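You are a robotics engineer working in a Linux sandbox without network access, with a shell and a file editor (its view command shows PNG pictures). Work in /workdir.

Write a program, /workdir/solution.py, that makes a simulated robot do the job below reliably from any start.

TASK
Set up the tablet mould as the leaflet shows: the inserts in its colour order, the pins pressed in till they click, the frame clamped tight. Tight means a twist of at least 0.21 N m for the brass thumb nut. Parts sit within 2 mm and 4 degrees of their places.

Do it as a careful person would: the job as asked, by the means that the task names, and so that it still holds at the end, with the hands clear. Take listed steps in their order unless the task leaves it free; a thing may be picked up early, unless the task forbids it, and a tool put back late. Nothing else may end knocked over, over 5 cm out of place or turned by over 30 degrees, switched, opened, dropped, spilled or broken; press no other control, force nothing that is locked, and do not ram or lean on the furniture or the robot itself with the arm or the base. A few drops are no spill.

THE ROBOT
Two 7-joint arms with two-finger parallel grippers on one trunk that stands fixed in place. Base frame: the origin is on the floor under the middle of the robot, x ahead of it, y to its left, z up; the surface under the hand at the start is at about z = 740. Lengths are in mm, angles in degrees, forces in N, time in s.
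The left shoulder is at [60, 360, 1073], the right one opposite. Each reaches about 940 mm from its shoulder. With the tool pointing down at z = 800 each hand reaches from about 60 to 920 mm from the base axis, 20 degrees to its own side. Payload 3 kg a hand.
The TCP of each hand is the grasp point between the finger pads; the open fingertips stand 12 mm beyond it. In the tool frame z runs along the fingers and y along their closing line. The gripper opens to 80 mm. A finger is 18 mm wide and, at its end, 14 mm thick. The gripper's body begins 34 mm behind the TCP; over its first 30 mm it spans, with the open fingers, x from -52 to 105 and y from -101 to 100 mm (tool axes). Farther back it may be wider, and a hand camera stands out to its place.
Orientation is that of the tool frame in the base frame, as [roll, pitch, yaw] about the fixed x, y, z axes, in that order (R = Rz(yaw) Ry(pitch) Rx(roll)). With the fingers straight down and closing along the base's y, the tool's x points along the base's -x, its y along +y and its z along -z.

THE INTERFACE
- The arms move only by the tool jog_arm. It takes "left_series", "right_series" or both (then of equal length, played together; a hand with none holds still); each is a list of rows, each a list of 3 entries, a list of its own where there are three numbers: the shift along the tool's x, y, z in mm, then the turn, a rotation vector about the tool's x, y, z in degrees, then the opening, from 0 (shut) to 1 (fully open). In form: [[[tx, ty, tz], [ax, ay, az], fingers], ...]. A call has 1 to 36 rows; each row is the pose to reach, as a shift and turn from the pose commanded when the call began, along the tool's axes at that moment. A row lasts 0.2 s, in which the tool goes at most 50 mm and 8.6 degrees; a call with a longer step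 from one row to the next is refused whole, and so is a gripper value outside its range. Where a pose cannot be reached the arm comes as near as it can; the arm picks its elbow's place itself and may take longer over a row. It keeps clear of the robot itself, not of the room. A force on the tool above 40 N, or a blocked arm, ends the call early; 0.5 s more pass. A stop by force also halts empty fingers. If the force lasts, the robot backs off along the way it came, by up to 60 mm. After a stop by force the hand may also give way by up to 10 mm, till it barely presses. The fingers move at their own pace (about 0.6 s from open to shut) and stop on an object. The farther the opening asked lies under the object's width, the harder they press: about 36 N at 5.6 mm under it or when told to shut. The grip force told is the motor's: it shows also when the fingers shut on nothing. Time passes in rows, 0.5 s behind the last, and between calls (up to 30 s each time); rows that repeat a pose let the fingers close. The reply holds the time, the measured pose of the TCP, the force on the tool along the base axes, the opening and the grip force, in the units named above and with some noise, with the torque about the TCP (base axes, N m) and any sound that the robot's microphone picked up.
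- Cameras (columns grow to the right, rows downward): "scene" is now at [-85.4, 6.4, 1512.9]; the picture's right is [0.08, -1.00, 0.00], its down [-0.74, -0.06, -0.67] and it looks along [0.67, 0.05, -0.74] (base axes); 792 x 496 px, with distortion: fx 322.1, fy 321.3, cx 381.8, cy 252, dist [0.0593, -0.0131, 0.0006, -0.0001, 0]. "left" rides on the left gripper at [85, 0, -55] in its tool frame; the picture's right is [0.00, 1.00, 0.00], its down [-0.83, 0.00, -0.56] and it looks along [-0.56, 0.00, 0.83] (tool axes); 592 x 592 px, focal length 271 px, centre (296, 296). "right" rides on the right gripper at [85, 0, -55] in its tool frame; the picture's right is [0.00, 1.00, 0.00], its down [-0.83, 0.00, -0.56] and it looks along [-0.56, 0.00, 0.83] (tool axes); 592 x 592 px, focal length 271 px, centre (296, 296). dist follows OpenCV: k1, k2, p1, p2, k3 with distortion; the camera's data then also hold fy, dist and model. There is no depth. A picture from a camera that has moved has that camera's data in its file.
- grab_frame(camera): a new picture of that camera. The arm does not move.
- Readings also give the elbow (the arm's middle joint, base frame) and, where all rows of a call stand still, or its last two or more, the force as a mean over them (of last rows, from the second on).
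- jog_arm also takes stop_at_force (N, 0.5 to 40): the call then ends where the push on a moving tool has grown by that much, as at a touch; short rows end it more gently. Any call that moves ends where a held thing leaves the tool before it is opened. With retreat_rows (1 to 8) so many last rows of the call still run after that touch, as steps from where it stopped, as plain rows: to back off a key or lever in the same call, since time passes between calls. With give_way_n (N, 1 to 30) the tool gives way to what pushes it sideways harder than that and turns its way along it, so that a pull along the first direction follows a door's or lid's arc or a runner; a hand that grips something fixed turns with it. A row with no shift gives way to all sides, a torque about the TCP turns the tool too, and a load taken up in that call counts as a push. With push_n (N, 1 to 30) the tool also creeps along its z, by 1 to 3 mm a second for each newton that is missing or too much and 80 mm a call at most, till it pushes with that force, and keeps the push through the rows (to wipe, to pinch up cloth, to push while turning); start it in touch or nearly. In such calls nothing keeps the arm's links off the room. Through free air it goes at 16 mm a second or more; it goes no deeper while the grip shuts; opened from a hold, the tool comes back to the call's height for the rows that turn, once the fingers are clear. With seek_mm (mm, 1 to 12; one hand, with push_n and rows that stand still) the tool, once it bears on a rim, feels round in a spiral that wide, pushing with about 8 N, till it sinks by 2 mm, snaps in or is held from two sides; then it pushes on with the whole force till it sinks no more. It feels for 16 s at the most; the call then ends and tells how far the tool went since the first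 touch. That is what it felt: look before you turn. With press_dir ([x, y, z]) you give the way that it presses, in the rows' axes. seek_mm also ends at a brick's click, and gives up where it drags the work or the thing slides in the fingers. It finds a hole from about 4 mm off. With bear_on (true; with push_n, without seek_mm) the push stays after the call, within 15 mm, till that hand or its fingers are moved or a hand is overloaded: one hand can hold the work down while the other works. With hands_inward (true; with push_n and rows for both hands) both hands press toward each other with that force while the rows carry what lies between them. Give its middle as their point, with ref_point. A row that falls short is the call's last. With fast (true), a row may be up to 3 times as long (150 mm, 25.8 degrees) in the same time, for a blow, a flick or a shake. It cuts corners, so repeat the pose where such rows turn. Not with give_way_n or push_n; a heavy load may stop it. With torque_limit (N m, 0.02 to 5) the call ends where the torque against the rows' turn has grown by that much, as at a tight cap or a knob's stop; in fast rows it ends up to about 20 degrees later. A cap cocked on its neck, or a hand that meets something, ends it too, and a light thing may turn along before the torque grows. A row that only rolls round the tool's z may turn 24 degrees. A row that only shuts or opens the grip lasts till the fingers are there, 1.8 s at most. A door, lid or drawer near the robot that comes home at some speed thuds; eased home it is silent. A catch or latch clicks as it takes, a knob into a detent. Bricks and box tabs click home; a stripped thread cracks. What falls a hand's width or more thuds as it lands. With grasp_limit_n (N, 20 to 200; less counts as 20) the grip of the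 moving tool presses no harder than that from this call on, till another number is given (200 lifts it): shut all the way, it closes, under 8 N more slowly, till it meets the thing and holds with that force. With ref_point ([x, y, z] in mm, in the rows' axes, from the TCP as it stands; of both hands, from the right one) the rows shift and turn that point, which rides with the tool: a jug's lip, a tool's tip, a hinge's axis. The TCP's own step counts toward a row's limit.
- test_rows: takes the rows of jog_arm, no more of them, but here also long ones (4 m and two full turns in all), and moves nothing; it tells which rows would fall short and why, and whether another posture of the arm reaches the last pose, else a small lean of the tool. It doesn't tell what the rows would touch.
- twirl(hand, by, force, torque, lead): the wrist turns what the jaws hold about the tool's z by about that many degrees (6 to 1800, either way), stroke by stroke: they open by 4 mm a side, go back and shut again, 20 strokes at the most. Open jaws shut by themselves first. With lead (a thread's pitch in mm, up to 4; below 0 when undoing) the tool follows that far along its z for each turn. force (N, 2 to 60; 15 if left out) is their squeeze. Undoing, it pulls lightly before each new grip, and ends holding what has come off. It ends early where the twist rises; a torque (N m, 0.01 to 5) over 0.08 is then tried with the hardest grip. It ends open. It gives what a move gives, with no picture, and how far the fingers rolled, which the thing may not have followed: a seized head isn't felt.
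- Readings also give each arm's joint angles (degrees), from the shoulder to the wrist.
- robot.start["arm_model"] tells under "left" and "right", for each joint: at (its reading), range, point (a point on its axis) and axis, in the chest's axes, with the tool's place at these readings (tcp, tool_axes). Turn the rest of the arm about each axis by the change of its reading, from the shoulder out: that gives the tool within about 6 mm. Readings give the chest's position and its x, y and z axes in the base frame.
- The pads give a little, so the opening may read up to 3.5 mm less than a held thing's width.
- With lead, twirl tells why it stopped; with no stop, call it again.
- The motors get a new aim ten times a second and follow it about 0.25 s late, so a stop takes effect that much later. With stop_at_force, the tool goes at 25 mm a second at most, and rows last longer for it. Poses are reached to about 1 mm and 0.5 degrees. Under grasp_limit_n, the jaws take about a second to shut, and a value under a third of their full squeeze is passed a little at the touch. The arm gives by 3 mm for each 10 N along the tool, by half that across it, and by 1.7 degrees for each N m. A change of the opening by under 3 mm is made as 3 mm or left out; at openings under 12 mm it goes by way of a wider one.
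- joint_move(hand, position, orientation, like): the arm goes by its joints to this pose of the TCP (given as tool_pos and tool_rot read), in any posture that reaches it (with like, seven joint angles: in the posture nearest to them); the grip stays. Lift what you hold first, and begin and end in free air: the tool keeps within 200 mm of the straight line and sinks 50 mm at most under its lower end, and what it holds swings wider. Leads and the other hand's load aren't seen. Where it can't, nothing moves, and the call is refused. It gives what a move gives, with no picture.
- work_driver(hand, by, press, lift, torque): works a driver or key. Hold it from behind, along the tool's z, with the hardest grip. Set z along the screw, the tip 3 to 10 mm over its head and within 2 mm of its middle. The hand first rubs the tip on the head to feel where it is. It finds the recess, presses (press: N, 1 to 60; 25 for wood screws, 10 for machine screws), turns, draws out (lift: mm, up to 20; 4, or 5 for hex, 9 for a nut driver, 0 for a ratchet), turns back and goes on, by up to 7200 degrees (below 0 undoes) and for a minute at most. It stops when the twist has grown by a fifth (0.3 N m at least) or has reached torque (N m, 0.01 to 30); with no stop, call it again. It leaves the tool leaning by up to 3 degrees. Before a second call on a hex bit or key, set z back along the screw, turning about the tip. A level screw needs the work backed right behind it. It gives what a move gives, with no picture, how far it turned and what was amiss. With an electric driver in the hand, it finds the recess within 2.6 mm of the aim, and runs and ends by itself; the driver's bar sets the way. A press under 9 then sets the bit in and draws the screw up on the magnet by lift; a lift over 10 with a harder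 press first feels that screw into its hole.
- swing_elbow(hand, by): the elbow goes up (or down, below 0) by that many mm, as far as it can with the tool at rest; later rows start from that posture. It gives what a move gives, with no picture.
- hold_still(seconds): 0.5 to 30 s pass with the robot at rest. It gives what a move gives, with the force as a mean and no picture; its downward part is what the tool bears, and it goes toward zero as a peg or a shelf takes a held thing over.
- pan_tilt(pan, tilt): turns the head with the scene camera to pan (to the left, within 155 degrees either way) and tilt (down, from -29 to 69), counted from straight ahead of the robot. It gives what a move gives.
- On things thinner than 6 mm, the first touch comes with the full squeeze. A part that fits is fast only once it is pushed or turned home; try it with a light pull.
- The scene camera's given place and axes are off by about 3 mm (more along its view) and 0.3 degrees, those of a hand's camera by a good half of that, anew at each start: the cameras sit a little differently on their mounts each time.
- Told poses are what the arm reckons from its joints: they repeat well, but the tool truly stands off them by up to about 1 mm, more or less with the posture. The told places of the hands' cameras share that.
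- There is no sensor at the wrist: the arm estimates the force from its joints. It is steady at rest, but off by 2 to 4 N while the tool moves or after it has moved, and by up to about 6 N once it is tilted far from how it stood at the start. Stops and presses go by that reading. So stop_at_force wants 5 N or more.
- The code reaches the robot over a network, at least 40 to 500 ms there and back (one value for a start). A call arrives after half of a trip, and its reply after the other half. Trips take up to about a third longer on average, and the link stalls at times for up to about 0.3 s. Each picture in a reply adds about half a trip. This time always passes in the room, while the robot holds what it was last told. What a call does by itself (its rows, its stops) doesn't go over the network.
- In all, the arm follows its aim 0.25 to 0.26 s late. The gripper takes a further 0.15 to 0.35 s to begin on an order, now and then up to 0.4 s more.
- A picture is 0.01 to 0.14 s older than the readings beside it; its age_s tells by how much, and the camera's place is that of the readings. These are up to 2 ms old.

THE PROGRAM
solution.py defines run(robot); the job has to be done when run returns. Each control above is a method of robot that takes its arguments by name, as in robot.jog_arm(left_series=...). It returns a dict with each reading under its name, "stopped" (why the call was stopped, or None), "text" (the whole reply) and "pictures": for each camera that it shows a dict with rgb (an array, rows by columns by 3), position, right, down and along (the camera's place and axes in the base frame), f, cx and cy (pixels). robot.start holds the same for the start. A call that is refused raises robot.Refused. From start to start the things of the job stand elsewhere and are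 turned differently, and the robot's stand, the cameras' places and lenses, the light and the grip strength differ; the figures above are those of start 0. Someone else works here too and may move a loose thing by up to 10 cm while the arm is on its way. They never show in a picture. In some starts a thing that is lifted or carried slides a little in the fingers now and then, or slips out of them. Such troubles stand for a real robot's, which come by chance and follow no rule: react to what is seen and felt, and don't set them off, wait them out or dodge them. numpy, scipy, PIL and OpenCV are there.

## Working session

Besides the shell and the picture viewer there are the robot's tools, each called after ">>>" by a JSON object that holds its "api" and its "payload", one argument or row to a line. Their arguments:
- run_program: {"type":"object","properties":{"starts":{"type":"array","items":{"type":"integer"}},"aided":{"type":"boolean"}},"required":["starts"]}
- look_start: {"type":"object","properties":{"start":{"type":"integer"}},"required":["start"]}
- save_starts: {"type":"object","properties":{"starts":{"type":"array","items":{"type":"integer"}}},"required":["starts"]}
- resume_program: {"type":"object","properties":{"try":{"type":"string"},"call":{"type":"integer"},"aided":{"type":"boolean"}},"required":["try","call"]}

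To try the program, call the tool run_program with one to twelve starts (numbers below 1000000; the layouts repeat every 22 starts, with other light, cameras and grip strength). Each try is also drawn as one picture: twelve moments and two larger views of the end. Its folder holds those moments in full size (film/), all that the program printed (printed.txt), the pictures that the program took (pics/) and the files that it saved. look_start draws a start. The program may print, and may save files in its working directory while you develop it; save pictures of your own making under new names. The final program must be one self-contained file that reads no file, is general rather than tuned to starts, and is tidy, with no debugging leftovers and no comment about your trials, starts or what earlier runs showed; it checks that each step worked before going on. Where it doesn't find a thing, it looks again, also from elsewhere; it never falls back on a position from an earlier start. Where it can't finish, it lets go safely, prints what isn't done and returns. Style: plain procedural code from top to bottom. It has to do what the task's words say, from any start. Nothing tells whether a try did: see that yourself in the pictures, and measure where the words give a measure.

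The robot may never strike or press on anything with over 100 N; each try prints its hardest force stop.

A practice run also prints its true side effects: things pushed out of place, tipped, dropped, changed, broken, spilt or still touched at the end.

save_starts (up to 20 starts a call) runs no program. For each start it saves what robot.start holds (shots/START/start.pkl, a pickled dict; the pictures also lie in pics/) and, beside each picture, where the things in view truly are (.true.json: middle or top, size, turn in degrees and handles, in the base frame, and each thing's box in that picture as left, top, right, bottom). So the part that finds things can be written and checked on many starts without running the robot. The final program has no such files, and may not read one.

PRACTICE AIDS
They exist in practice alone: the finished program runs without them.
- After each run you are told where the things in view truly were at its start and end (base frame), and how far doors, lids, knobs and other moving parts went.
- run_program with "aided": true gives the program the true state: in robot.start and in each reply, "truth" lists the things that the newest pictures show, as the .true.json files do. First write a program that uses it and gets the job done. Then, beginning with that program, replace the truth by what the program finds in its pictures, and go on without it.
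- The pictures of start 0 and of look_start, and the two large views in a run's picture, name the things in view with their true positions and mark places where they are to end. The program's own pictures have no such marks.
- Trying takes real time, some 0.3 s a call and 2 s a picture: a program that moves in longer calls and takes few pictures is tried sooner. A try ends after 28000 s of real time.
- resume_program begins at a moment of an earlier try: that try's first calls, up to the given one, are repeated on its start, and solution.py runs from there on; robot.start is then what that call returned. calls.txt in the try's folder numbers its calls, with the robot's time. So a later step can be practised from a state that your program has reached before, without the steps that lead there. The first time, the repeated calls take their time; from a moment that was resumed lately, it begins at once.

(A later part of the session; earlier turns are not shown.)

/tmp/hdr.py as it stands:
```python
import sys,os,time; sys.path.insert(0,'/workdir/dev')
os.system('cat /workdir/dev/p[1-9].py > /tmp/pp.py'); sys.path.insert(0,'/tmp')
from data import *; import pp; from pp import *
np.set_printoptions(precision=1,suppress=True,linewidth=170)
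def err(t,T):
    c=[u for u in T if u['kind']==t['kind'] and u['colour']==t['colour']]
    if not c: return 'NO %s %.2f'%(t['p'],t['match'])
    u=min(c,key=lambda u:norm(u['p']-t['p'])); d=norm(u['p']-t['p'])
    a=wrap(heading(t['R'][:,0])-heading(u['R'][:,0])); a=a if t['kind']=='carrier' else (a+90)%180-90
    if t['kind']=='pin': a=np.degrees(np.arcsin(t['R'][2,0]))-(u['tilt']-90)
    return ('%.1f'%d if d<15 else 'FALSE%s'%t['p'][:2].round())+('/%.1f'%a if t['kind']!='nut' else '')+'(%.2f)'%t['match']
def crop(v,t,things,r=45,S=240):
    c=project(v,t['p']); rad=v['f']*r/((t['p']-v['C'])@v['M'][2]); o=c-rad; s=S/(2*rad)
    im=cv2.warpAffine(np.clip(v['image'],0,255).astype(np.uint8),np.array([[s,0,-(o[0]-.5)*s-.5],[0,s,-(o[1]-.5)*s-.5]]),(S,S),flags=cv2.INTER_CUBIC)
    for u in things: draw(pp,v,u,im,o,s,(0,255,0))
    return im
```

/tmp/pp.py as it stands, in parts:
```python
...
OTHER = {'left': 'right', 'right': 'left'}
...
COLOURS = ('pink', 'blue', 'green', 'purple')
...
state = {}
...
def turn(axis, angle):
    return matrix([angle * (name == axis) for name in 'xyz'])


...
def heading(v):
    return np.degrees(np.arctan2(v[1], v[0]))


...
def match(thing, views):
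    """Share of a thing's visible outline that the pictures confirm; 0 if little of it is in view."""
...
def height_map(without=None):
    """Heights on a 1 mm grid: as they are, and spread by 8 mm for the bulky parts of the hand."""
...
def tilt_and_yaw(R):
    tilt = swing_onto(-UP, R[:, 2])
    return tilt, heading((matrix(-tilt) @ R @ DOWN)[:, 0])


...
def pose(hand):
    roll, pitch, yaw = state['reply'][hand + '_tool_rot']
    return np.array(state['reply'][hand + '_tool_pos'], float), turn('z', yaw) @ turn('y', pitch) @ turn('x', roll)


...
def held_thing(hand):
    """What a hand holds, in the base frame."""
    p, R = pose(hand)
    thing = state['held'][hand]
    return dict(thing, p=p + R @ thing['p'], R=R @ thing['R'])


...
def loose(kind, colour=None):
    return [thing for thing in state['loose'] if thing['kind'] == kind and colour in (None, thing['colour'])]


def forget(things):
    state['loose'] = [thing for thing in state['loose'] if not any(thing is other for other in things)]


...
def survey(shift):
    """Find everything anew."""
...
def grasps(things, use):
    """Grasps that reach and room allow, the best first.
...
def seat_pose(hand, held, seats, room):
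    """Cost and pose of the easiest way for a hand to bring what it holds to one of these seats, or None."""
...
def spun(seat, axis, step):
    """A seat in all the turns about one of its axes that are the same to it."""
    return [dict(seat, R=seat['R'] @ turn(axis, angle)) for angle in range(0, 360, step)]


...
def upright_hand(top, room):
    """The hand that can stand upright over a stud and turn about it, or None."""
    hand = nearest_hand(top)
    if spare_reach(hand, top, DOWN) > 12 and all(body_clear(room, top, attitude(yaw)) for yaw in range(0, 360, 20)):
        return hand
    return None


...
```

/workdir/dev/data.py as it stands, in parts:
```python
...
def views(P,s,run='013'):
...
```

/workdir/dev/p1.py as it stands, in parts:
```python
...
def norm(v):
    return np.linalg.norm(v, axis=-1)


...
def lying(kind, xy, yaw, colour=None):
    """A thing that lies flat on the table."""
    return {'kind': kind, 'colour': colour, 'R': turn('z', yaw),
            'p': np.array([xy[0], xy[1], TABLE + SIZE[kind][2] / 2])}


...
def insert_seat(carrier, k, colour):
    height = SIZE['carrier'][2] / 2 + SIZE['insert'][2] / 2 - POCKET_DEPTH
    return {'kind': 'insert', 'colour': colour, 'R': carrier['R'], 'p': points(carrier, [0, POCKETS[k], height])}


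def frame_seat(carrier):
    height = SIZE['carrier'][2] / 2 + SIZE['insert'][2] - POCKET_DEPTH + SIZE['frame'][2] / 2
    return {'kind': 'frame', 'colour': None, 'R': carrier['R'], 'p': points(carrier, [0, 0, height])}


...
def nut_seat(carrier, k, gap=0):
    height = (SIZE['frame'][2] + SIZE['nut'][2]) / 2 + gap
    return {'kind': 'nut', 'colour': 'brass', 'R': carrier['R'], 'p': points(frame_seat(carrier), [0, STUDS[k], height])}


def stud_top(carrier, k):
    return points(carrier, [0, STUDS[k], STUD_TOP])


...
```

```bash
cd /workdir; cat > /tmp/t1.py <<'E'
exec(open('/tmp/hdr.py').read())
def show(g):
    if not g: return 'NONE'
    t,y=tilt_and_yaw(g['R'])
    return f"{g['hand'][0]} {g['thing']['p'][:2].round()} cost {g['cost']:.1f} st {g['held']['station']} w{g['held']['width']} op {g['opening']:.0f} tilt {norm(t):.0f} yaw {y:.0f} z {g['p'][2]:.1f} "+('direct tilt %.0f'%norm(tilt_and_yaw(g['goal'][1])[0]) if g['goal'] else 'RELAY')
for s in map(int,sys.argv[1:]):
    vs=views(pp,s)
    if s==int(sys.argv[1]): print([(v['tag'],v['hand'][0]) for v in vs])
    ov=[v for v in vs if v['p'][2]>1000 and v['tag']!='start'][:4]
    carrier = dict(lying('carrier', (700, 80), 0), filled={}, pinned=[], framed=False, nuts=[])
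    state.update(held={},carrier=carrier,loose=[],tried=[])
    pp.overview=lambda shift: ov
    t=time.time(); survey((0,0,0)); T=[u for v in vs for u in v['truth']]
    print('---',s,len(ov),'%.1fs'%(time.time()-t),err(carrier,T),[t['kind'][0]+err(t,T) for t in state['loose']])
    for k,c in enumerate(COLOURS):
        room=height_map(); t=time.time()
        for ins in loose('insert',c):
            g=next(grasps([ins],lambda h,held: seat_pose(h,held,[insert_seat(carrier,k,c)],room)),None)
            print('  ',c,show(g),'%.1fs'%(time.time()-t)); forget([ins])
        carrier['filled'][k]=c
    while loose('pin'):
        t=time.time(); g=next(grasps(loose('pin'),meeting),None); print('   pin',show(g),'%.1fs'%(time.time()-t))
        if not g: break
        forget([g['thing']])
    carrier['pinned']=[0,1,2,3]; forget(loose('pin'))
    room=height_map(); t=time.time()
    g=next(grasps(loose('frame'),lambda h,held: seat_pose(h,held,spun(frame_seat(carrier),'z',180),room) if held['station'][1]==0 else None),None); print('   frame',show(g),'%.1fs'%(time.time()-t))
    forget(loose('frame')); carrier['framed']=True; room=height_map()
    for k in range(2):
        w=upright_hand(stud_top(carrier,k),room); t=time.time()
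        g=next(grasps(loose('nut'),lambda h,held: seat_pose(h,held,spun(nut_seat(carrier,k,7),'z',15),room) if h==w and held['R'][2,2]<-.998 else None),None)
        print('   nut',w,show(g),'%.1fs'%(time.time()-t))
        if g: forget([g['thing']])
E
python3 /tmp/t1.py 0 2 7 8 > /tmp/o1 2>&1 & sleep 1; python3 /tmp/t1.py 12 15 16 21 > /tmp/o2 2>&1; wait; cat /tmp/o1 /tmp/o2
```

```text
[('over', 'l'), ('over', 'r'), ('mid', 'l'), ('leaflet', 'l'), ('carrier', 'l'), ('carrier', 'l'), ('insert', 'l'), ('insert', 'l'), ('carrier', 'r'), ('pin', 'r'), ('pin', 'r'), ('pin', 'r'), ('pin', 'r'), ('pin', 'r'), ('pin', 'r'), ('pin', 'r'), ('pin', 'r'), ('nut', 'r')]
--- 0 3 5.5s 2.3/0.3(0.78) ['b0.6/-0.1(0.92)', 'f1.2/0.1(0.80)', 'i0.6/-0.2(0.95)', 'i1.4/0.3(0.96)', 'i1.4/-0.0(0.92)', 'i1.3/0.2(0.91)', 'n0.5(0.77)', 'n0.5(0.71)', 'p1.6/0.4(0.94)', 'p0.7/1.7(0.89)', 'p3.5/6.3(0.85)', 'p1.6/2.6(0.84)']
   pink l [687. 248.] cost 1.3 st (0, 0, 9) w52 op 68 tilt 0 yaw -68 z 760.1 direct tilt 0 0.0s
   blue l [537. 348.] cost 1.5 st (0, 0, 9) w52 op 68 tilt 0 yaw -91 z 760.1 direct tilt 0 0.0s
   green l [594. 234.] cost 1.4 st (0, 0, 9) w52 op 68 tilt 0 yaw 4 z 760.1 direct tilt 0 0.0s
   purple l [741. 348.] cost 1.0 st (0, 0, 9) w52 op 68 tilt 0 yaw -26 z 760.0 direct tilt 0 0.0s
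   pin r [ 686. -368.] cost 2.7 st (7, 0, 0) w9 op 25 tilt 0 yaw 87 z 753.0 direct tilt 58 0.1s
   pin r [509. -48.] cost 4.7 st (7, 0, 0) w9 op 25 tilt 7 yaw -1 z 762.7 direct tilt 61 0.1s
   pin l [489.  34.] cost 7.7 st (7, 0, 0) w9 op 19 tilt 0 yaw -71 z 753.0 direct tilt 58 0.2s
   pin r [ 835. -211.] cost 17.8 st (7, 0, 0) w9 op 33 tilt 8 yaw 91 z 757.9 direct tilt 58 0.8s
   frame r [565.  -4.] cost 1.6 st (0, 0, 5) w22 op 38 tilt 0 yaw 0 z 753.8 direct tilt 0 0.0s
   nut left r [ 755. -268.] cost 25.1 st (0, 0, 8) w28 op 44 tilt 0 yaw 60 z 756.0 RELAY 0.6s
   nut right r [780. -98.] cost 0.4 st (0, 0, 8) w28 op 44 tilt 0 yaw 30 z 756.0 direct tilt 0 0.0s
--- 2 2 3.3s 3.9/-0.4(0.74) ['b1.1/-0.0(0.98)', 'f0.7/0.1(0.89)', 'i0.9/-0.7(0.99)', 'i0.6/0.1(1.00)', 'i0.9/0.3(0.96)', 'i0.8/-0.4(0.99)', 'n2.3(0.96)', 'n1.4(0.86)', 'p1.0/3.3(0.98)', 'p2.2/-0.6(0.98)', 'p5.9/-0.6(0.93)', 'p13.4/-24.9(0.90)']
   pink l [795. 299.] cost 1.6 st (0, 0, 9) w52 op 68 tilt 0 yaw 49 z 760.0 direct tilt 0 0.0s
   blue l [639. 389.] cost 3.5 st (0, 0, 9) w52 op 68 tilt 7 yaw 69 z 761.0 direct tilt 7 0.0s
   green l [645. 270.] cost 4.6 st (0, 0, 9) w52 op 68 tilt 14 yaw -52 z 761.8 direct tilt 14 0.0s
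   purple l [818. 404.] cost 8.4 st (0, 0, 9) w52 op 68 tilt 28 yaw 22 z 762.8 direct tilt 28 0.0s
   pin l [ 599. -171.] cost 1.5 st (7, 0, 0) w9 op 25 tilt 0 yaw -92 z 753.4 direct tilt 59 0.1s
   pin r [ 686. -334.] cost 11.4 st (11, 0, 0) w9 op 29 tilt 0 yaw -28 z 753.0 direct tilt 57 0.6s
   pin r [ 935. -271.] cost 59.1 st (0, 0, 0) w52 op 58 tilt 35 yaw 179 z 756.9 RELAY 5.0s
   pin NONE 3.6s
   frame l [665.  44.] cost 4.3 st (0, 0, 5) w22 op 38 tilt 7 yaw 0 z 754.6 direct tilt 7 0.0s
   nut left r [ 612. -361.] cost 25.0 st (0, 0, 8) w28 op 44 tilt 0 yaw 45 z 756.0 RELAY 0.7s
   nut right r [ 616. -236.] cost 0.5 st (0, 0, 8) w28 op 44 tilt 0 yaw 15 z 756.0 direct tilt 0 0.1s
--- 7 3 6.2s 1.0/-0.4(0.72) ['b2.1/-0.1(0.94)', 'f1.7/-0.1(0.87)', 'i4.6/0.7(0.92)', 'i3.1/0.6(0.91)', 'i3.9/0.6(0.89)', 'i7.0/0.3(0.88)', 'n4.6(0.68)', 'n2.6(0.67)', 'p2.4/0.8(0.87)', 'p5.3/13.6(0.86)', 'p2.9/1.2(0.83)', 'p3.5/-2.2(0.76)']
   pink l [765. 457.] cost 6.3 st (0, 0, 9) w52 op 68 tilt 21 yaw -7 z 762.5 direct tilt 21 0.0s
   blue l [663. 449.] cost 2.6 st (0, 0, 9) w52 op 68 tilt 7 yaw -47 z 761.1 direct tilt 7 0.0s
   green l [673. 357.] cost 1.5 st (0, 0, 9) w52 op 68 tilt 0 yaw -2 z 760.1 direct tilt 0 0.0s
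   purple l [922. 392.] cost 14.5 st (0, 0, 9) w52 op 68 tilt 28 yaw -17 z 762.8 direct tilt 28 0.0s
   pin r [592. -53.] cost 3.0 st (11, 0, 0) w9 op 25 tilt 7 yaw 71 z 760.7 direct tilt 60 0.1s
   pin r [ 754. -223.] cost 3.1 st (7, 0, 0) w9 op 25 tilt 7 yaw -11 z 754.6 direct tilt 61 0.1s
   pin r [646.  48.] cost 7.0 st (11, 0, 0) w9 op 25 tilt 7 yaw 21 z 765.0 direct tilt 61 0.2s
   pin l [675.  69.] cost 5.5 st (7, 0, 0) w9 op 25 tilt 7 yaw -63 z 765.0 direct tilt 61 0.1s
   frame l [667.  96.] cost 2.0 st (0, 0, 5) w22 op 38 tilt 0 yaw -0 z 753.9 direct tilt 0 0.0s
   nut None r [833. -69.] cost 30.6 st (0, 0, 8) w28 op 44 tilt 21 yaw 45 z 758.4 RELAY 0.2s
   nut left r [ 926. -196.] cost 43.6 st (0, 0, 8) w28 op 44 tilt 35 yaw 180 z 759.0 RELAY 0.1s
--- 8 3 4.6s 1.0/0.4(0.81) ['b2.0/-0.1(0.91)', 'f2.3/0.2(0.90)', 'i2.0/-0.1(0.95)', 'i1.8/-0.1(0.96)', 'i1.1/0.2(0.93)', 'i0.9/0.6(0.89)', 'n2.8(0.73)', 'n5.5(0.70)', 'p3.1/0.9(0.90)', 'p3.1/1.8(0.81)', 'p2.6/2.2(0.78)']
   pink l [705. 402.] cost 1.6 st (0, 0, 9) w52 op 68 tilt 0 yaw 60 z 760.1 direct tilt 0 0.0s
   blue l [561. 504.] cost 1.5 st (0, 0, 9) w52 op 68 tilt 0 yaw -59 z 760.0 direct tilt 0 0.0s
   green l [592. 388.] cost 1.6 st (0, 0, 9) w52 op 68 tilt 0 yaw 48 z 760.0 direct tilt 0 0.0s
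   purple l [741. 494.] cost 1.1 st (0, 0, 9) w52 op 68 tilt 0 yaw 9 z 760.0 direct tilt 0 0.0s
   pin r [ 658. -113.] cost 2.5 st (7, 0, 0) w9 op 25 tilt 0 yaw 13 z 755.1 direct tilt 58 0.1s
   pin r [ 553. -242.] cost 3.2 st (7, 0, 0) w9 op 25 tilt 0 yaw 130 z 755.4 direct tilt 57 0.0s
   pin l [517. -88.] cost 5.1 st (7, 0, 0) w9 op 19 tilt 0 yaw -84 z 755.1 direct tilt 58 0.0s
   frame l [555. 128.] cost 1.4 st (0, 0, 5) w22 op 38 tilt 0 yaw 3 z 753.8 direct tilt 0 0.0s
   nut left r [ 679. -185.] cost 25.0 st (0, 0, 8) w28 op 44 tilt 0 yaw 60 z 756.0 RELAY 0.4s
   nut left r [852. -43.] cost 37.6 st (0, 0, 8) w28 op 44 tilt 35 yaw -150 z 759.0 RELAY 0.1s
[('over', 'l'), ('over', 'r'), ('mid', 'l'), ('leaflet', 'l'), ('carrier', 'l'), ('carrier', 'l'), ('insert', 'l'), ('insert', 'l'), ('carrier', 'r'), ('pin', 'r'), ('pin', 'r'), ('pin', 'r'), ('pin', 'r'), ('pin', 'r'), ('pin', 'r'), ('pin', 'r'), ('pin', 'r'), ('nut', 'r')]
--- 12 2 3.6s 1.6/-0.5(0.79) ['b1.2/-0.1(0.95)', 'f1.4/-0.0(0.89)', 'i3.8/-0.3(0.99)', 'i2.4/0.6(0.98)', 'i1.8/-0.5(0.96)', 'i5.6/-0.2(0.98)', 'n0.5(0.91)', 'n3.1(0.74)', 'p3.4/-1.4(0.93)', 'p1.7/2.6(0.89)', 'p3.1/0.4(0.83)', 'p3.7/6.4(0.81)']
   pink l [717. 409.] cost 4.8 st (0, 0, 9) w74 op 80 tilt 0 yaw 3 z 760.0 direct tilt 0 0.0s
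   blue l [617. 388.] cost 1.2 st (0, 0, 9) w52 op 68 tilt 0 yaw -36 z 760.0 direct tilt 0 0.0s
   green l [500. 435.] cost 1.5 st (0, 0, 9) w52 op 68 tilt 0 yaw -72 z 760.1 direct tilt 0 0.0s
   purple l [800. 474.] cost 8.3 st (0, 0, 9) w74 op 80 tilt 14 yaw -90 z 761.8 direct tilt 14 0.0s
   pin r [ 615. -114.] cost 5.8 st (7, 0, 0) w9 op 25 tilt 0 yaw 16 z 753.0 direct tilt 57 0.3s
   pin r [ 740. -204.] cost 8.3 st (7, 0, 0) w9 op 25 tilt 0 yaw 146 z 753.0 direct tilt 56 0.3s
   pin l [728. 207.] cost 12.7 st (7, 0, 0) w9 op 33 tilt 7 yaw -21 z 756.9 direct tilt 64 0.7s
   pin r [ 492. -229.] cost 17.5 st (4, 0, 0) w9 op 27 tilt 0 yaw 63 z 753.0 direct tilt 58 1.0s
   frame l [500. 164.] cost 1.4 st (0, 0, 5) w22 op 38 tilt 0 yaw 1 z 753.4 direct tilt 0 0.0s
   nut left l [ 455. -168.] cost 0.1 st (0, 0, 8) w28 op 44 tilt 0 yaw -90 z 756.0 direct tilt 0 0.2s
   nut right r [735. -56.] cost 0.1 st (0, 0, 8) w28 op 44 tilt 0 yaw 75 z 756.0 direct tilt 0 0.1s
--- 15 3 5.2s 3.2/0.1(0.72) ['b1.2/-0.2(0.97)', 'f1.4/0.4(0.88)', 'i2.1/0.7(0.95)', 'i1.7/-0.4(0.98)', 'i2.3/-0.3(0.96)', 'i3.4/0.0(0.92)', 'n1.8(0.83)', 'n3.3(0.76)', 'p1.8/0.1(0.93)', 'p3.1/3.7(0.84)', 'p2.7/-2.4(0.79)', 'p1.7/1.9(0.75)']
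   pink l [804. 294.] cost 29.5 st (0, 0, 9) w74 op 80 tilt 0 yaw -103 z 760.1 RELAY 0.1s
   blue l [631. 499.] cost 5.4 st (0, 0, 9) w52 op 68 tilt 14 yaw -103 z 761.8 direct tilt 14 0.0s
   green l [667. 327.] cost 3.4 st (0, 0, 9) w52 op 68 tilt 7 yaw -138 z 761.1 direct tilt 7 0.0s
   purple l [801. 409.] cost 1.8 st (0, 0, 9) w52 op 68 tilt 0 yaw -151 z 760.1 direct tilt 0 0.0s
   pin r [553. -69.] cost 3.2 st (7, 0, 0) w9 op 25 tilt 7 yaw 63 z 754.6 direct tilt 61 0.1s
   pin r [ 722. -178.] cost 3.4 st (7, 0, 0) w9 op 25 tilt 0 yaw 2 z 753.0 direct tilt 58 0.1s
   pin r [686. -40.] cost 8.3 st (11, 0, 0) w9 op 25 tilt 7 yaw 34 z 764.5 direct tilt 63 0.2s
   pin l [699. 120.] cost 48.2 st (-19, 0, 0) w15 op 19 tilt 21 yaw -65 z 760.9 RELAY 3.6s
   frame l [640.  79.] cost 4.1 st (0, 0, 5) w22 op 38 tilt 7 yaw -1 z 754.6 direct tilt 7 0.0s
   nut None r [ 692. -231.] cost 25.0 st (0, 0, 8) w28 op 44 tilt 0 yaw 60 z 756.0 RELAY 0.5s
   nut left r [ 855. -180.] cost 32.1 st (0, 0, 8) w28 op 44 tilt 28 yaw 60 z 758.8 RELAY 0.1s
--- 16 2 3.2s 2.8/-0.5(0.76) ['b1.2/0.1(0.94)', 'f0.3/-0.6(0.88)', 'i3.7/0.2(0.98)', 'i1.5/-0.2(0.98)', 'i0.8/-0.2(0.93)', 'i3.3/-1.3(0.79)', 'n1.3(0.71)', 'n1.3(0.63)', 'p1.6/2.1(0.95)', 'p1.5/-3.5(0.91)', 'p11.5/-13.9(0.88)']
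   pink l [779. 358.] cost 1.4 st (0, 0, 9) w52 op 68 tilt 0 yaw 29 z 760.0 direct tilt 0 0.0s
   blue l [578. 360.] cost 1.5 st (0, 0, 9) w52 op 68 tilt 0 yaw -7 z 760.0 direct tilt 0 0.0s
   green l [504. 273.] cost 1.6 st (0, 0, 9) w52 op 68 tilt 0 yaw 28 z 760.0 direct tilt 0 0.0s
   purple l [607. 507.] cost 1.3 st (0, 0, 9) w52 op 68 tilt 0 yaw 18 z 760.0 direct tilt 0 0.0s
   pin r [ 592. -261.] cost 5.3 st (7, 0, 0) w9 op 25 tilt 0 yaw 92 z 753.0 direct tilt 58 0.1s
   pin r [ 459. -155.] cost 6.5 st (7, 0, 0) w9 op 25 tilt 7 yaw 11 z 754.6 direct tilt 59 0.1s
   pin NONE 3.9s
   frame l [515.  49.] cost 1.5 st (0, 0, 5) w22 op 38 tilt 0 yaw 1 z 753.6 direct tilt 0 0.0s
   nut left r [ 470. -363.] cost 25.0 st (0, 0, 8) w28 op 44 tilt 0 yaw 45 z 756.0 RELAY 0.6s
   nut right l [739.  96.] cost 27.4 st (0, 0, 8) w28 op 44 tilt 7 yaw -0 z 757.0 RELAY 0.2s
--- 21 3 5.2s 0.6/0.0(0.82) ['b1.6/0.3(0.96)', 'f1.7/-0.0(0.89)', 'i3.1/-0.0(0.97)', 'i2.2/0.1(1.00)', 'i2.3/0.6(0.94)', 'i5.9/-0.7(0.95)', 'n4.2(0.81)', 'n3.2(0.68)', 'p2.2/-1.0(0.95)', 'p3.1/0.9(0.87)', 'p2.2/-0.0(0.86)', 'p9.5/19.4(0.82)', 'p10.3/-2.8(0.77)', 'p10.7/7.5(0.65)']
   pink l [738. 410.] cost 1.4 st (0, 0, 9) w52 op 68 tilt 0 yaw 44 z 760.1 direct tilt 0 0.0s
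   blue l [609. 505.] cost 1.0 st (0, 0, 9) w52 op 68 tilt 0 yaw 7 z 760.0 direct tilt 0 0.0s
   green l [630. 359.] cost 4.1 st (0, 0, 9) w52 op 62 tilt 0 yaw -0 z 760.1 direct tilt 0 0.0s
   purple NONE 0.0s
   pin r [705. -93.] cost 1.9 st (7, 0, 0) w9 op 25 tilt 7 yaw 49 z 755.2 direct tilt 60 0.2s
   pin r [617.  -8.] cost 3.4 st (7, 0, 0) w9 op 25 tilt 0 yaw 83 z 765.7 direct tilt 59 0.1s
   pin l [599. 125.] cost 6.2 st (11, 0, 0) w9 op 19 tilt 0 yaw 0 z 765.2 direct tilt 59 0.2s
   pin l [624. -11.] cost 37.2 st (-19, 0, 0) w15 op 31 tilt 28 yaw -98 z 759.9 RELAY 10.1s
   pin r [609. 175.] cost 57.3 st (-19, 0, 0) w15 op 19 tilt 26 yaw 18 z 761.0 RELAY 6.9s
   pin NONE 3.5s
   frame l [617. 145.] cost 1.3 st (0, 0, 5) w22 op 38 tilt 0 yaw -0 z 754.0 direct tilt 0 0.0s
   nut left r [ 772. -195.] cost 25.0 st (0, 0, 8) w28 op 44 tilt 0 yaw 60 z 756.0 RELAY 0.5s
   nut None r [770. -83.] cost 28.7 st (0, 0, 8) w28 op 44 tilt 14 yaw 45 z 757.8 RELAY 0.2s
```

```bash
cd /workdir; cat > dev/dbg.py <<'E'


# ================= debug
import pickle as _pk, time as _tm, copy as _cp, sys as _sys, traceback as _tb
np.set_printoptions(precision=1, suppress=True, linewidth=200)
_L = {'n': 0, 'truth': [], 'looks': [], 'depth': 0, 'f': None, 't': 0}
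_NAMES={'carrier':('carrier',None),'clamp':('frame',None),'pin block':('block','wood'),'arched':('insert','pink'),'pointed':('insert','blue'),'oval':('insert','green'),'oblong':('insert','purple'),'thumb nut':('nut','brass'),'core pin':('pin','red')}
def _log(*a):
    if _L['f'] is None: _L['f'] = open('log.txt', 'w')
    print('%4d %6.1f' % (_L['n'], _L['t']), '  ' * _L['depth'], *a, file=_L['f'], flush=True)
def _err(t):
    if t is None: return 'None'
    s = '%s%s h%.0f s%.0f m%.2f' % (t['kind'], t['p'], heading(t['R'][:, 0]), np.degrees(np.arcsin(t['R'][2, 0])), t.get('match', 0))
    c = []
    for u in _L['truth'] or []:
        for k, (kind, col) in _NAMES.items():
            if 'yaw' in u and k in u['name'] and 'leaflet' not in u['name'] and kind == t['kind'] and col == t['colour']:
                p = np.array(u['centre'], float)
                if kind == 'carrier': p[2] -= 16
                c.append((norm(p - t['p']), p, u))
    if c:
        d, p, u = min(c, key=lambda x: x[0])
        s += ' ERR%s' % (t['p'] - p)
        if t['kind'] == 'pin': s += ' tilt%s' % u['tilt']
        elif t['kind'] != 'nut': s += ' dy%.1f tilt%s' % ((heading(t['R'][:, 0]) - u['yaw']) % 180 - 90, u['tilt'])
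    return s
class _Robot:
    def __init__(s, r): s.r = r; s.start = r.start; s.Refused = r.Refused
    def __getattr__(s, name):
        def f(**kw):
            _L['n'] += 1
            try: r = getattr(s.r, name)(**kw)
            except s.r.Refused as e:
                _log('REFUSED', name, e); raise
            _L['t'] = r.get('time_s', _L['t'])
            opts = {k: v for k, v in kw.items() if 'series' not in k and k != 'press_dir'}
            if name == 'grab_frame':
                _L['truth'] = r.get('truth'); h = kw['camera']
                m = {k: v for k, v in r['pictures'][h].items() if k != 'rgb'}
                fr = _sys._getframe(); callers = []
                while fr: callers.append(fr.f_code.co_name); fr = fr.f_back
                _L['looks'].append(dict(m, n=_L['n'], cam=h, tool=pose(h), other=pose(OTHER[h]), opening=state['reply'][h + '_gripper_width'], truth=_L['truth'], callers=callers,
                                        state=_cp.deepcopy({k: state[k] for k in ('held', 'carrier', 'loose', 'mount', 'gain')}), reply={k: v for k, v in state['reply'].items() if k not in ('pictures', 'text', 'truth')}))
                _pk.dump(_L['looks'], open('looks.pkl', 'wb'))
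                _log('pic', h)
            elif name == 'test_rows':
                if 'fall short' in r['text']: _log('test_rows', r['text'][:200].replace('\n', ' '))
            else:
                h = kw.get('hand') or ('left' if 'left_series' in kw else 'right')
                t, y = tilt_and_yaw(turn('z', r[h + '_tool_rot'][2]) @ turn('y', r[h + '_tool_rot'][1]) @ turn('x', r[h + '_tool_rot'][0]))
                ex = {k: r[k] for k in r if k in ('heard', 'fingers rolled', 'strokes') or 'first touch' in k}
                _log('.', name[:3], h[0], len(kw.get(h + '_series', '')), np.array(r[h + '_tool_pos']), 'y%.1f t%.1f' % (y, norm(t)), 'F', np.array(r[h + '_contact_force']), 'w', r[h + '_gripper_width'], opts or '', ex or '', (r['stopped'] or '')[:150], ('Tz %s' % r[h + '_ft_torque'][2]) if name == 'twirl' else '')
            return r
        return f
def _wrap(name, after=None, before=None):
    f = globals()[name]
    def g(*a, **k):
        if before: _log(name, before(*a))
        _L['depth'] += bool(before); t0 = _tm.process_time()
        try: r = f(*a, **k)
        except Exception as e:
            _log('!!', name, repr(e)[:150]); raise
        finally: _L['depth'] -= bool(before)
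        if after: _log('=', name, after(r, *a), 'cpu%.1f' % (_tm.process_time() - t0))
        return r
    globals()[name] = g
def _g(g):
    if not g: return 'NONE'
    t, y = tilt_and_yaw(g['R'])
    return f"{g['hand']} {g['p']} cost {g['cost']:.1f} st {g['held']['station']} op {g['opening']:.0f} tilt {norm(t):.0f} yaw {y:.0f} " + ('direct' if g['goal'] else 'RELAY')
def _sv(r, *a):
    _pk.dump((state['surroundings'][::4, ::4], state['table'][::4, ::4]), open('map.pkl', 'wb'))
    return '\n        '.join([str(state['mount'])] + [_err(t) for t in [state['carrier']] + state['loose']])
_wrap('survey', _sv, lambda *a: a)
_wrap('close_look', lambda r, *a: _err(r), lambda h, t: (h, _err(t)))
_wrap('locate', lambda r, t, v: (r, _err(t), '%.2f' % match(t, v)))
_wrap('measure_hold', lambda r, h, v: (_err(held_thing(h)), state['held'][h]['p']))
_wrap('choose', lambda r, *a: _g(r))
_wrap('inspect', lambda r, *a: _err(r[0]))
_wrap('press_on', lambda r, *a: r, lambda *a: '')
_wrap('line_up', lambda r, *a: r[0], lambda *a: '')
_wrap('read_order', lambda r, *a: r)
_wrap('hole_lead', lambda r, *a: '%.2f' % r)
_wrap('tighten', lambda r, *a: r, lambda *a: a)
for _n in ('take', 'lay_down', 'hand_over', 'clear_around', 'free_hands', 'set_pin', 'set_frame'): _wrap(_n, None, lambda *a: '')
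for _n in ('set_insert', 'press_pin', 'start_nut', 'draw_near'): _wrap(_n, None, lambda *a: a)
_run = run
def run(robot):
    try: _run(_Robot(robot))
    except Exception:
        _log(_tb.format_exc()); print(_tb.format_exc()[-600:])
    print('t', _L['t'], 'calls', _L['n'], 'pics', len(_L['looks']))
E
cat > dev/build.sh <<'E'
#!/bin/sh
cd /workdir; cat dev/p[1-5].py > /tmp/pp.py
if [ "$1" = final ]; then cp /tmp/pp.py solution.py; else cat /tmp/pp.py dev/dbg.py $1 > solution.py; fi
python3 -c "import ast;ast.parse(open('/workdir/solution.py').read())" && python3 -c "import sys;sys.path.insert(0,'/workdir');import solution"; rm -rf __pycache__
E
chmod +x dev/build.sh; dev/build.sh
```

```text
(no output)
```

>>> {"api": "run_program", "payload": {
  "starts": [0,3,17,19],
  "aided": true
}}

```text
start 0: the program ran to its end; ended at 216 s after 141 calls; force stops 0; side effects: none; picture: runs/014_start0/film.png
truly, at the start (base frame, mm): aluminium mould carrier middle [674.0, 8.0, 767.0], turned -90.0 degrees; arched mould insert middle [687.0, 247.0, 749.0], turned 22.0 degrees; pointed mould insert middle [536.0, 347.0, 749.0], turned 179.0 degrees; oval mould insert middle [593.0, 233.0, 749.0], turned -86.0 degrees; oblong mould insert middle [740.0, 347.0, 749.0], turned -116.0 degrees; clamp frame middle [565.0, -5.0, 745.0], turned -90.0 degrees; core pin middle [488.0, 34.0, 746.0], turned 17.0 degrees; core pin middle [836.0, -213.0, 746.0], turned 60.0 degrees; core pin middle [685.0, -368.0, 746.0], turned -90.0 degrees; core pin middle [509.0, -49.0, 751.0], turned -161.0 degrees; brass thumb nut middle [755.0, -269.0, 748.0], turned 48.0 degrees; brass thumb nut middle [780.0, -98.0, 748.0], turned 117.0 degrees; pin block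 middle [570.0, -285.0, 750.0], turned -90.0 degrees; wax macaron middle [580.0, -445.0, 750.0], turned -90.0 degrees; tablet mould leaflet middle [929.0, 45.0, 873.0], turned -84.0 degrees; wax heart middle [681.0, -450.0, 749.0], turned -78.0 degrees
truly, at the end (base frame, mm): aluminium mould carrier middle [674.0, 8.0, 767.0], turned -90.0 degrees; arched mould insert middle [674.0, 110.0, 763.0], turned -90.0 degrees; pointed mould insert middle [668.0, 42.0, 766.0], turned -90.0 degrees; oval mould insert middle [593.0, 233.0, 749.0], turned -86.0 degrees; clamp frame middle [565.0, -5.0, 745.0], turned -90.0 degrees; core pin middle [488.0, 34.0, 746.0], turned 17.0 degrees; core pin middle [836.0, -213.0, 746.0], turned 60.0 degrees; core pin middle [685.0, -368.0, 746.0], turned -90.0 degrees; core pin middle [509.0, -49.0, 751.0], turned -161.0 degrees; brass thumb nut middle [755.0, -269.0, 748.0], turned 48.0 degrees; brass thumb nut middle [780.0, -98.0, 748.0], turned 117.0 degrees; pink gift box right front ear middle [554.0, -568.0, 741.0], turned to -0.0 degrees (shut 90.0, open 0.0); wax macaron middle [580.0, -445.0, 750.0], turned -90.0 degrees; pink gift box right side middle [554.0, -648.0, 741.0], turned to 0.0 degrees (shut 90.0, open 0.0); pink gift box inner wall middle [650.0, -524.0, 741.0], turned to 0.0 degrees (shut 90.0, open 0.0); pink gift box wall top middle [650.0, -547.0, 741.0], turned to -0.0 degrees (shut 90.0, open 0.0)
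truly, parts that move: pink gift box right front ear turns from 90 (shut) to 0 (open) degrees: -0 at the start, -0 to -0 on the way, -0 at the end; pink gift box right side turns from 90 (shut) to 0 (open) degrees: 0 at the start, 0 to 0 on the way, 0 at the end; pink gift box inner wall turns from 90 (shut) to 0 (open) degrees: 0 at the start, 0 to 0 on the way, 0 at the end; pink gift box wall top turns from 90 (shut) to 0 (open) degrees: -0 at the start, -0 to -0 on the way, -0 at the end
Trouble: the blue insert does not sit right
Trouble: the blue insert is no longer where it was
Trouble: the blue insert is no longer where it was
Trouble: the blue insert is no longer where it was
Trouble: the blue insert is no longer where it was
Not done: the inserts, the pins, the frame, the nuts
t 216.4 calls 141 pics 43

start 3: the program ran to its end; ended at 176 s after 107 calls; force stops 1, the hardest at 40 N; side effects: none; picture: runs/014_start3/film.png
truly, at the start (base frame, mm): aluminium mould carrier middle [686.0, 37.0, 767.0], turned -88.0 degrees; arched mould insert middle [682.0, 326.0, 749.0], turned -79.0 degrees; pointed mould insert middle [596.0, 415.0, 749.0], turned 97.0 degrees; oval mould insert middle [545.0, 320.0, 749.0], turned 104.0 degrees; oblong mould insert middle [771.0, 363.0, 749.0], turned 2.0 degrees; clamp frame middle [550.0, 48.0, 745.0], turned -92.0 degrees; core pin middle [807.0, -370.0, 746.0], turned 144.0 degrees; core pin middle [730.0, -286.0, 746.0], turned -173.0 degrees; core pin middle [618.0, -181.0, 746.0], turned 163.0 degrees; core pin middle [745.0, -199.0, 746.0], turned 68.0 degrees; brass thumb nut middle [798.0, -183.0, 748.0], turned -154.0 degrees; brass thumb nut middle [688.0, -202.0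, 748.0], turned -139.0 degrees; pin block middle [570.0, -235.0, 750.0], turned -90.0 degrees; wax macaron middle [580.0, -395.0, 750.0], turned -90.0 degrees; wax heart middle [681.0, -400.0, 749.0], turned -78.0 degrees; pink gift box inner wall middle [650.0, -474.0, 741.0], turned to 0.0 degrees (shut 90.0, open 0.0)
truly, at the end (base frame, mm): aluminium mould carrier middle [686.0, 37.0, 767.0], turned -88.0 degrees; arched mould insert middle [678.0, 138.0, 766.0], turned -88.0 degrees; clamp frame middle [550.0, 48.0, 745.0], turned -92.0 degrees; core pin middle [807.0, -370.0, 746.0], turned 144.0 degrees; core pin middle [730.0, -286.0, 746.0], turned -173.0 degrees; core pin middle [618.0, -181.0, 746.0], turned 163.0 degrees; core pin middle [745.0, -199.0, 746.0], turned 68.0 degrees; brass thumb nut middle [798.0, -183.0, 748.0], turned -154.0 degrees; brass thumb nut middle [688.0, -202.0, 748.0], turned -139.0 degrees; pink gift box right front ear middle [554.0, -518.0, 741.0], turned to -0.0 degrees (shut 90.0, open 0.0); pink gift box right side middle [554.0, -598.0, 741.0], turned to 0.0 degrees (shut 90.0, open 0.0); wax macaron middle [580.0, -395.0, 750.0], turned -90.0 degrees; pink gift box right back ear middle [554.0, -676.0, 741.0], turned to 0.0 degrees (shut 90.0, open 0.0); pink gift box wall top middle [650.0, -497.0, 741.0], turned to -0.0 degrees (shut 90.0, open 0.0); pink gift box front wall middle [650.0, -520.0, 741.0], turned to -0.0 degrees (shut 90.0, open 0.0); pink gift box inner wall middle [650.0, -474.0, 741.0], turned to 0.0 degrees (shut 90.0, open 0.0)
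truly, parts that move: pink gift box inner wall turns from 90 (shut) to 0 (open) degrees: 0 at the start, 0 to 0 on the way, 0 at the end; pink gift box right front ear turns from 90 (shut) to 0 (open) degrees: -0 at the start, -0 to -0 on the way, -0 at the end; pink gift box right side turns from 90 (shut) to 0 (open) degrees: 0 at the start, 0 to 0 on the way, 0 at the end; pink gift box right back ear turns from 90 (shut) to 0 (open) degrees: 0 at the start, 0 to 0 on the way, 0 at the end; pink gift box wall top turns from 90 (shut) to 0 (open) degrees: -0 at the start, -0 to -0 on the way, -0 at the end; pink gift box front wall turns from 90 (shut) to 0 (open) degrees: -0 at the start, -0 to -0 on the way, -0 at the end
Trouble: the pink insert does not sit right
Trouble: there is no way to take the pink insert
Trouble: there is no way to take the pink insert
Trouble: the pink insert is no longer where it was
Trouble: there is no way to take the pink insert
Not done: the inserts, the pins, the frame, the nuts
t 176.2 calls 107 pics 37

start 17: the program ran to its end; ended at 194 s after 104 calls; force stops 0; side effects: none; picture: runs/014_start17/film.png
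truly, at the start (base frame, mm): aluminium mould carrier middle [640.0, 45.0, 767.0], turned -90.0 degrees; arched mould insert middle [512.0, 323.0, 749.0], turned -80.0 degrees; pointed mould insert middle [698.0, 298.0, 749.0], turned -157.0 degrees; oval mould insert middle [682.0, 406.0, 749.0], turned -38.0 degrees; oblong mould insert middle [573.0, 432.0, 749.0], turned 156.0 degrees; clamp frame middle [522.0, 80.0, 745.0], turned -92.0 degrees; core pin middle [653.0, -219.0, 746.0], turned -116.0 degrees; core pin middle [588.0, -311.0, 746.0], turned -170.0 degrees; core pin middle [457.0, -8.0, 746.0], turned -161.0 degrees; core pin middle [721.0, -90.0, 746.0], turned 171.0 degrees; brass thumb nut middle [709.0, -170.0, 748.0], turned 14.0 degrees; brass thumb nut middle [826.0, -257.0, 748.0], turned 124.0 degrees; pin block middle [520.0, -235.0, 750.0], turned -90.0 degrees; wax macaron middle [530.0, -395.0, 750.0], turned -90.0 degrees; wax heart middle [631.0, -400.0, 749.0], turned -78.0 degrees; pink gift box inner wall middle [600.0, -474.0, 741.0], turned to 0.0 degrees (shut 90.0, open 0.0)
truly, at the end (base frame, mm): aluminium mould carrier middle [640.0, 45.0, 767.0], turned -90.0 degrees; arched mould insert middle [636.0, 147.0, 766.0], turned -90.0 degrees; pointed mould insert middle [698.0, 298.0, 749.0], turned -157.0 degrees; oval mould insert middle [682.0, 406.0, 749.0], turned -38.0 degrees; oblong mould insert middle [573.0, 432.0, 749.0], turned 156.0 degrees; clamp frame middle [522.0, 80.0, 745.0], turned -92.0 degrees; core pin middle [653.0, -219.0, 746.0], turned -116.0 degrees; core pin middle [588.0, -311.0, 746.0], turned -170.0 degrees; core pin middle [457.0, -8.0, 746.0], turned -161.0 degrees; core pin middle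 [721.0, -90.0, 746.0], turned 171.0 degrees; brass thumb nut middle [709.0, -170.0, 748.0], turned 14.0 degrees; brass thumb nut middle [826.0, -257.0, 748.0], turned 124.0 degrees; pink gift box right front ear middle [504.0, -518.0, 741.0], turned to -0.0 degrees (shut 90.0, open 0.0); pink gift box right side middle [504.0, -598.0, 741.0], turned to 0.0 degrees (shut 90.0, open 0.0); wax macaron middle [530.0, -395.0, 750.0], turned -90.0 degrees; pink gift box wall top middle [600.0, -497.0, 741.0], turned to -0.0 degrees (shut 90.0, open 0.0)
truly, parts that move: pink gift box inner wall turns from 90 (shut) to 0 (open) degrees: 0 at the start, 0 to 0 on the way, 0 at the end; pink gift box right front ear turns from 90 (shut) to 0 (open) degrees: -0 at the start, -0 to -0 on the way, -0 at the end; pink gift box right side turns from 90 (shut) to 0 (open) degrees: 0 at the start, 0 to 0 on the way, 0 at the end; pink gift box wall top turns from 90 (shut) to 0 (open) degrees: -0 at the start, -0 to -0 on the way, -0 at the end
Trouble: the pink insert does not sit right
Trouble: the pink insert is no longer where it was
Trouble: the pink insert is no longer where it was
Trouble: the pink insert is no longer where it was
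Trouble: the pink insert is no longer where it was
Not done: the inserts, the pins, the frame, the nuts
t 193.8 calls 104 pics 37

start 19: the program ran to its end; ended at 250 s after 148 calls; force stops 0; side effects: none; picture: runs/014_start19/film.png
truly, at the start (base frame, mm): aluminium mould carrier middle [640.0, 95.0, 767.0], turned -90.0 degrees; arched mould insert middle [728.0, 355.0, 749.0], turned 132.0 degrees; pointed mould insert middle [494.0, 451.0, 749.0], turned -176.0 degrees; oval mould insert middle [595.0, 389.0, 749.0], turned 106.0 degrees; oblong mould insert middle [784.0, 454.0, 749.0], turned -110.0 degrees; clamp frame middle [526.0, 100.0, 745.0], turned -91.0 degrees; core pin middle [724.0, -182.0, 746.0], turned -93.0 degrees; core pin middle [728.0, 198.0, 746.0], turned 71.0 degrees; core pin middle [653.0, -134.0, 746.0], turned 88.0 degrees; core pin middle [597.0, -236.0, 746.0], turned -118.0 degrees; brass thumb nut middle [778.0, -105.0, 748.0], turned 116.0 degrees; brass thumb nut middle [746.0, 2.0, 748.0], turned 102.0 degrees; pin block middle [520.0, -185.0, 750.0], turned -90.0 degrees; wax macaron middle [530.0, -345.0, 750.0], turned -90.0 degrees; wax heart middle [631.0, -350.0, 749.0], turned -78.0 degrees; pink gift box inner wall middle [600.0, -424.0, 741.0], turned to 0.0 degrees (shut 90.0, open 0.0)
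truly, at the end (base frame, mm): aluminium mould carrier middle [640.0, 95.0, 767.0], turned -90.0 degrees; arched mould insert middle [640.0, 197.0, 763.0], turned -90.0 degrees; pointed mould insert middle [637.0, 130.0, 766.0], turned -90.0 degrees; oval mould insert middle [595.0, 389.0, 749.0], turned 106.0 degrees; oblong mould insert middle [784.0, 454.0, 749.0], turned -110.0 degrees; clamp frame middle [526.0, 100.0, 745.0], turned -91.0 degrees; core pin middle [724.0, -182.0, 746.0], turned -93.0 degrees; core pin middle [728.0, 198.0, 746.0], turned 71.0 degrees; core pin middle [653.0, -134.0, 746.0], turned 88.0 degrees; core pin middle [597.0, -236.0, 746.0], turned -118.0 degrees; brass thumb nut middle [778.0, -105.0, 748.0], turned 116.0 degrees; brass thumb nut middle [746.0, 2.0, 748.0], turned 102.0 degrees; pink gift box right front ear middle [504.0, -468.0, 741.0], turned to -0.0 degrees (shut 90.0, open 0.0); pink gift box right side middle [504.0, -548.0, 741.0], turned to 0.0 degrees (shut 90.0, open 0.0); pink gift box right back ear middle [504.0, -626.0, 741.0], turned to 0.0 degrees (shut 90.0, open 0.0); wax macaron middle [530.0, -345.0, 750.0], turned -90.0 degrees
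truly, parts that move: pink gift box inner wall turns from 90 (shut) to 0 (open) degrees: 0 at the start, 0 to 0 on the way, 0 at the end; pink gift box right front ear turns from 90 (shut) to 0 (open) degrees: -0 at the start, -0 to -0 on the way, -0 at the end; pink gift box wall top turns from 90 (shut) to 0 (open) degrees: -0 at the start, -0 to -0 on the way, -0 at the end; pink gift box right side turns from 90 (shut) to 0 (open) degrees: 0 at the start, 0 to 0 on the way, 0 at the end; pink gift box right back ear turns from 90 (shut) to 0 (open) degrees: 0 at the start, 0 to 0 on the way, 0 at the end
Trouble: the blue insert does not sit right
Trouble: the blue insert is no longer where it was
Trouble: the blue insert is no longer where it was
Trouble: the blue insert is no longer where it was
Trouble: the blue insert is no longer where it was
Not done: the inserts, the pins, the frame, the nuts
t 249.7 calls 148 pics 44
```

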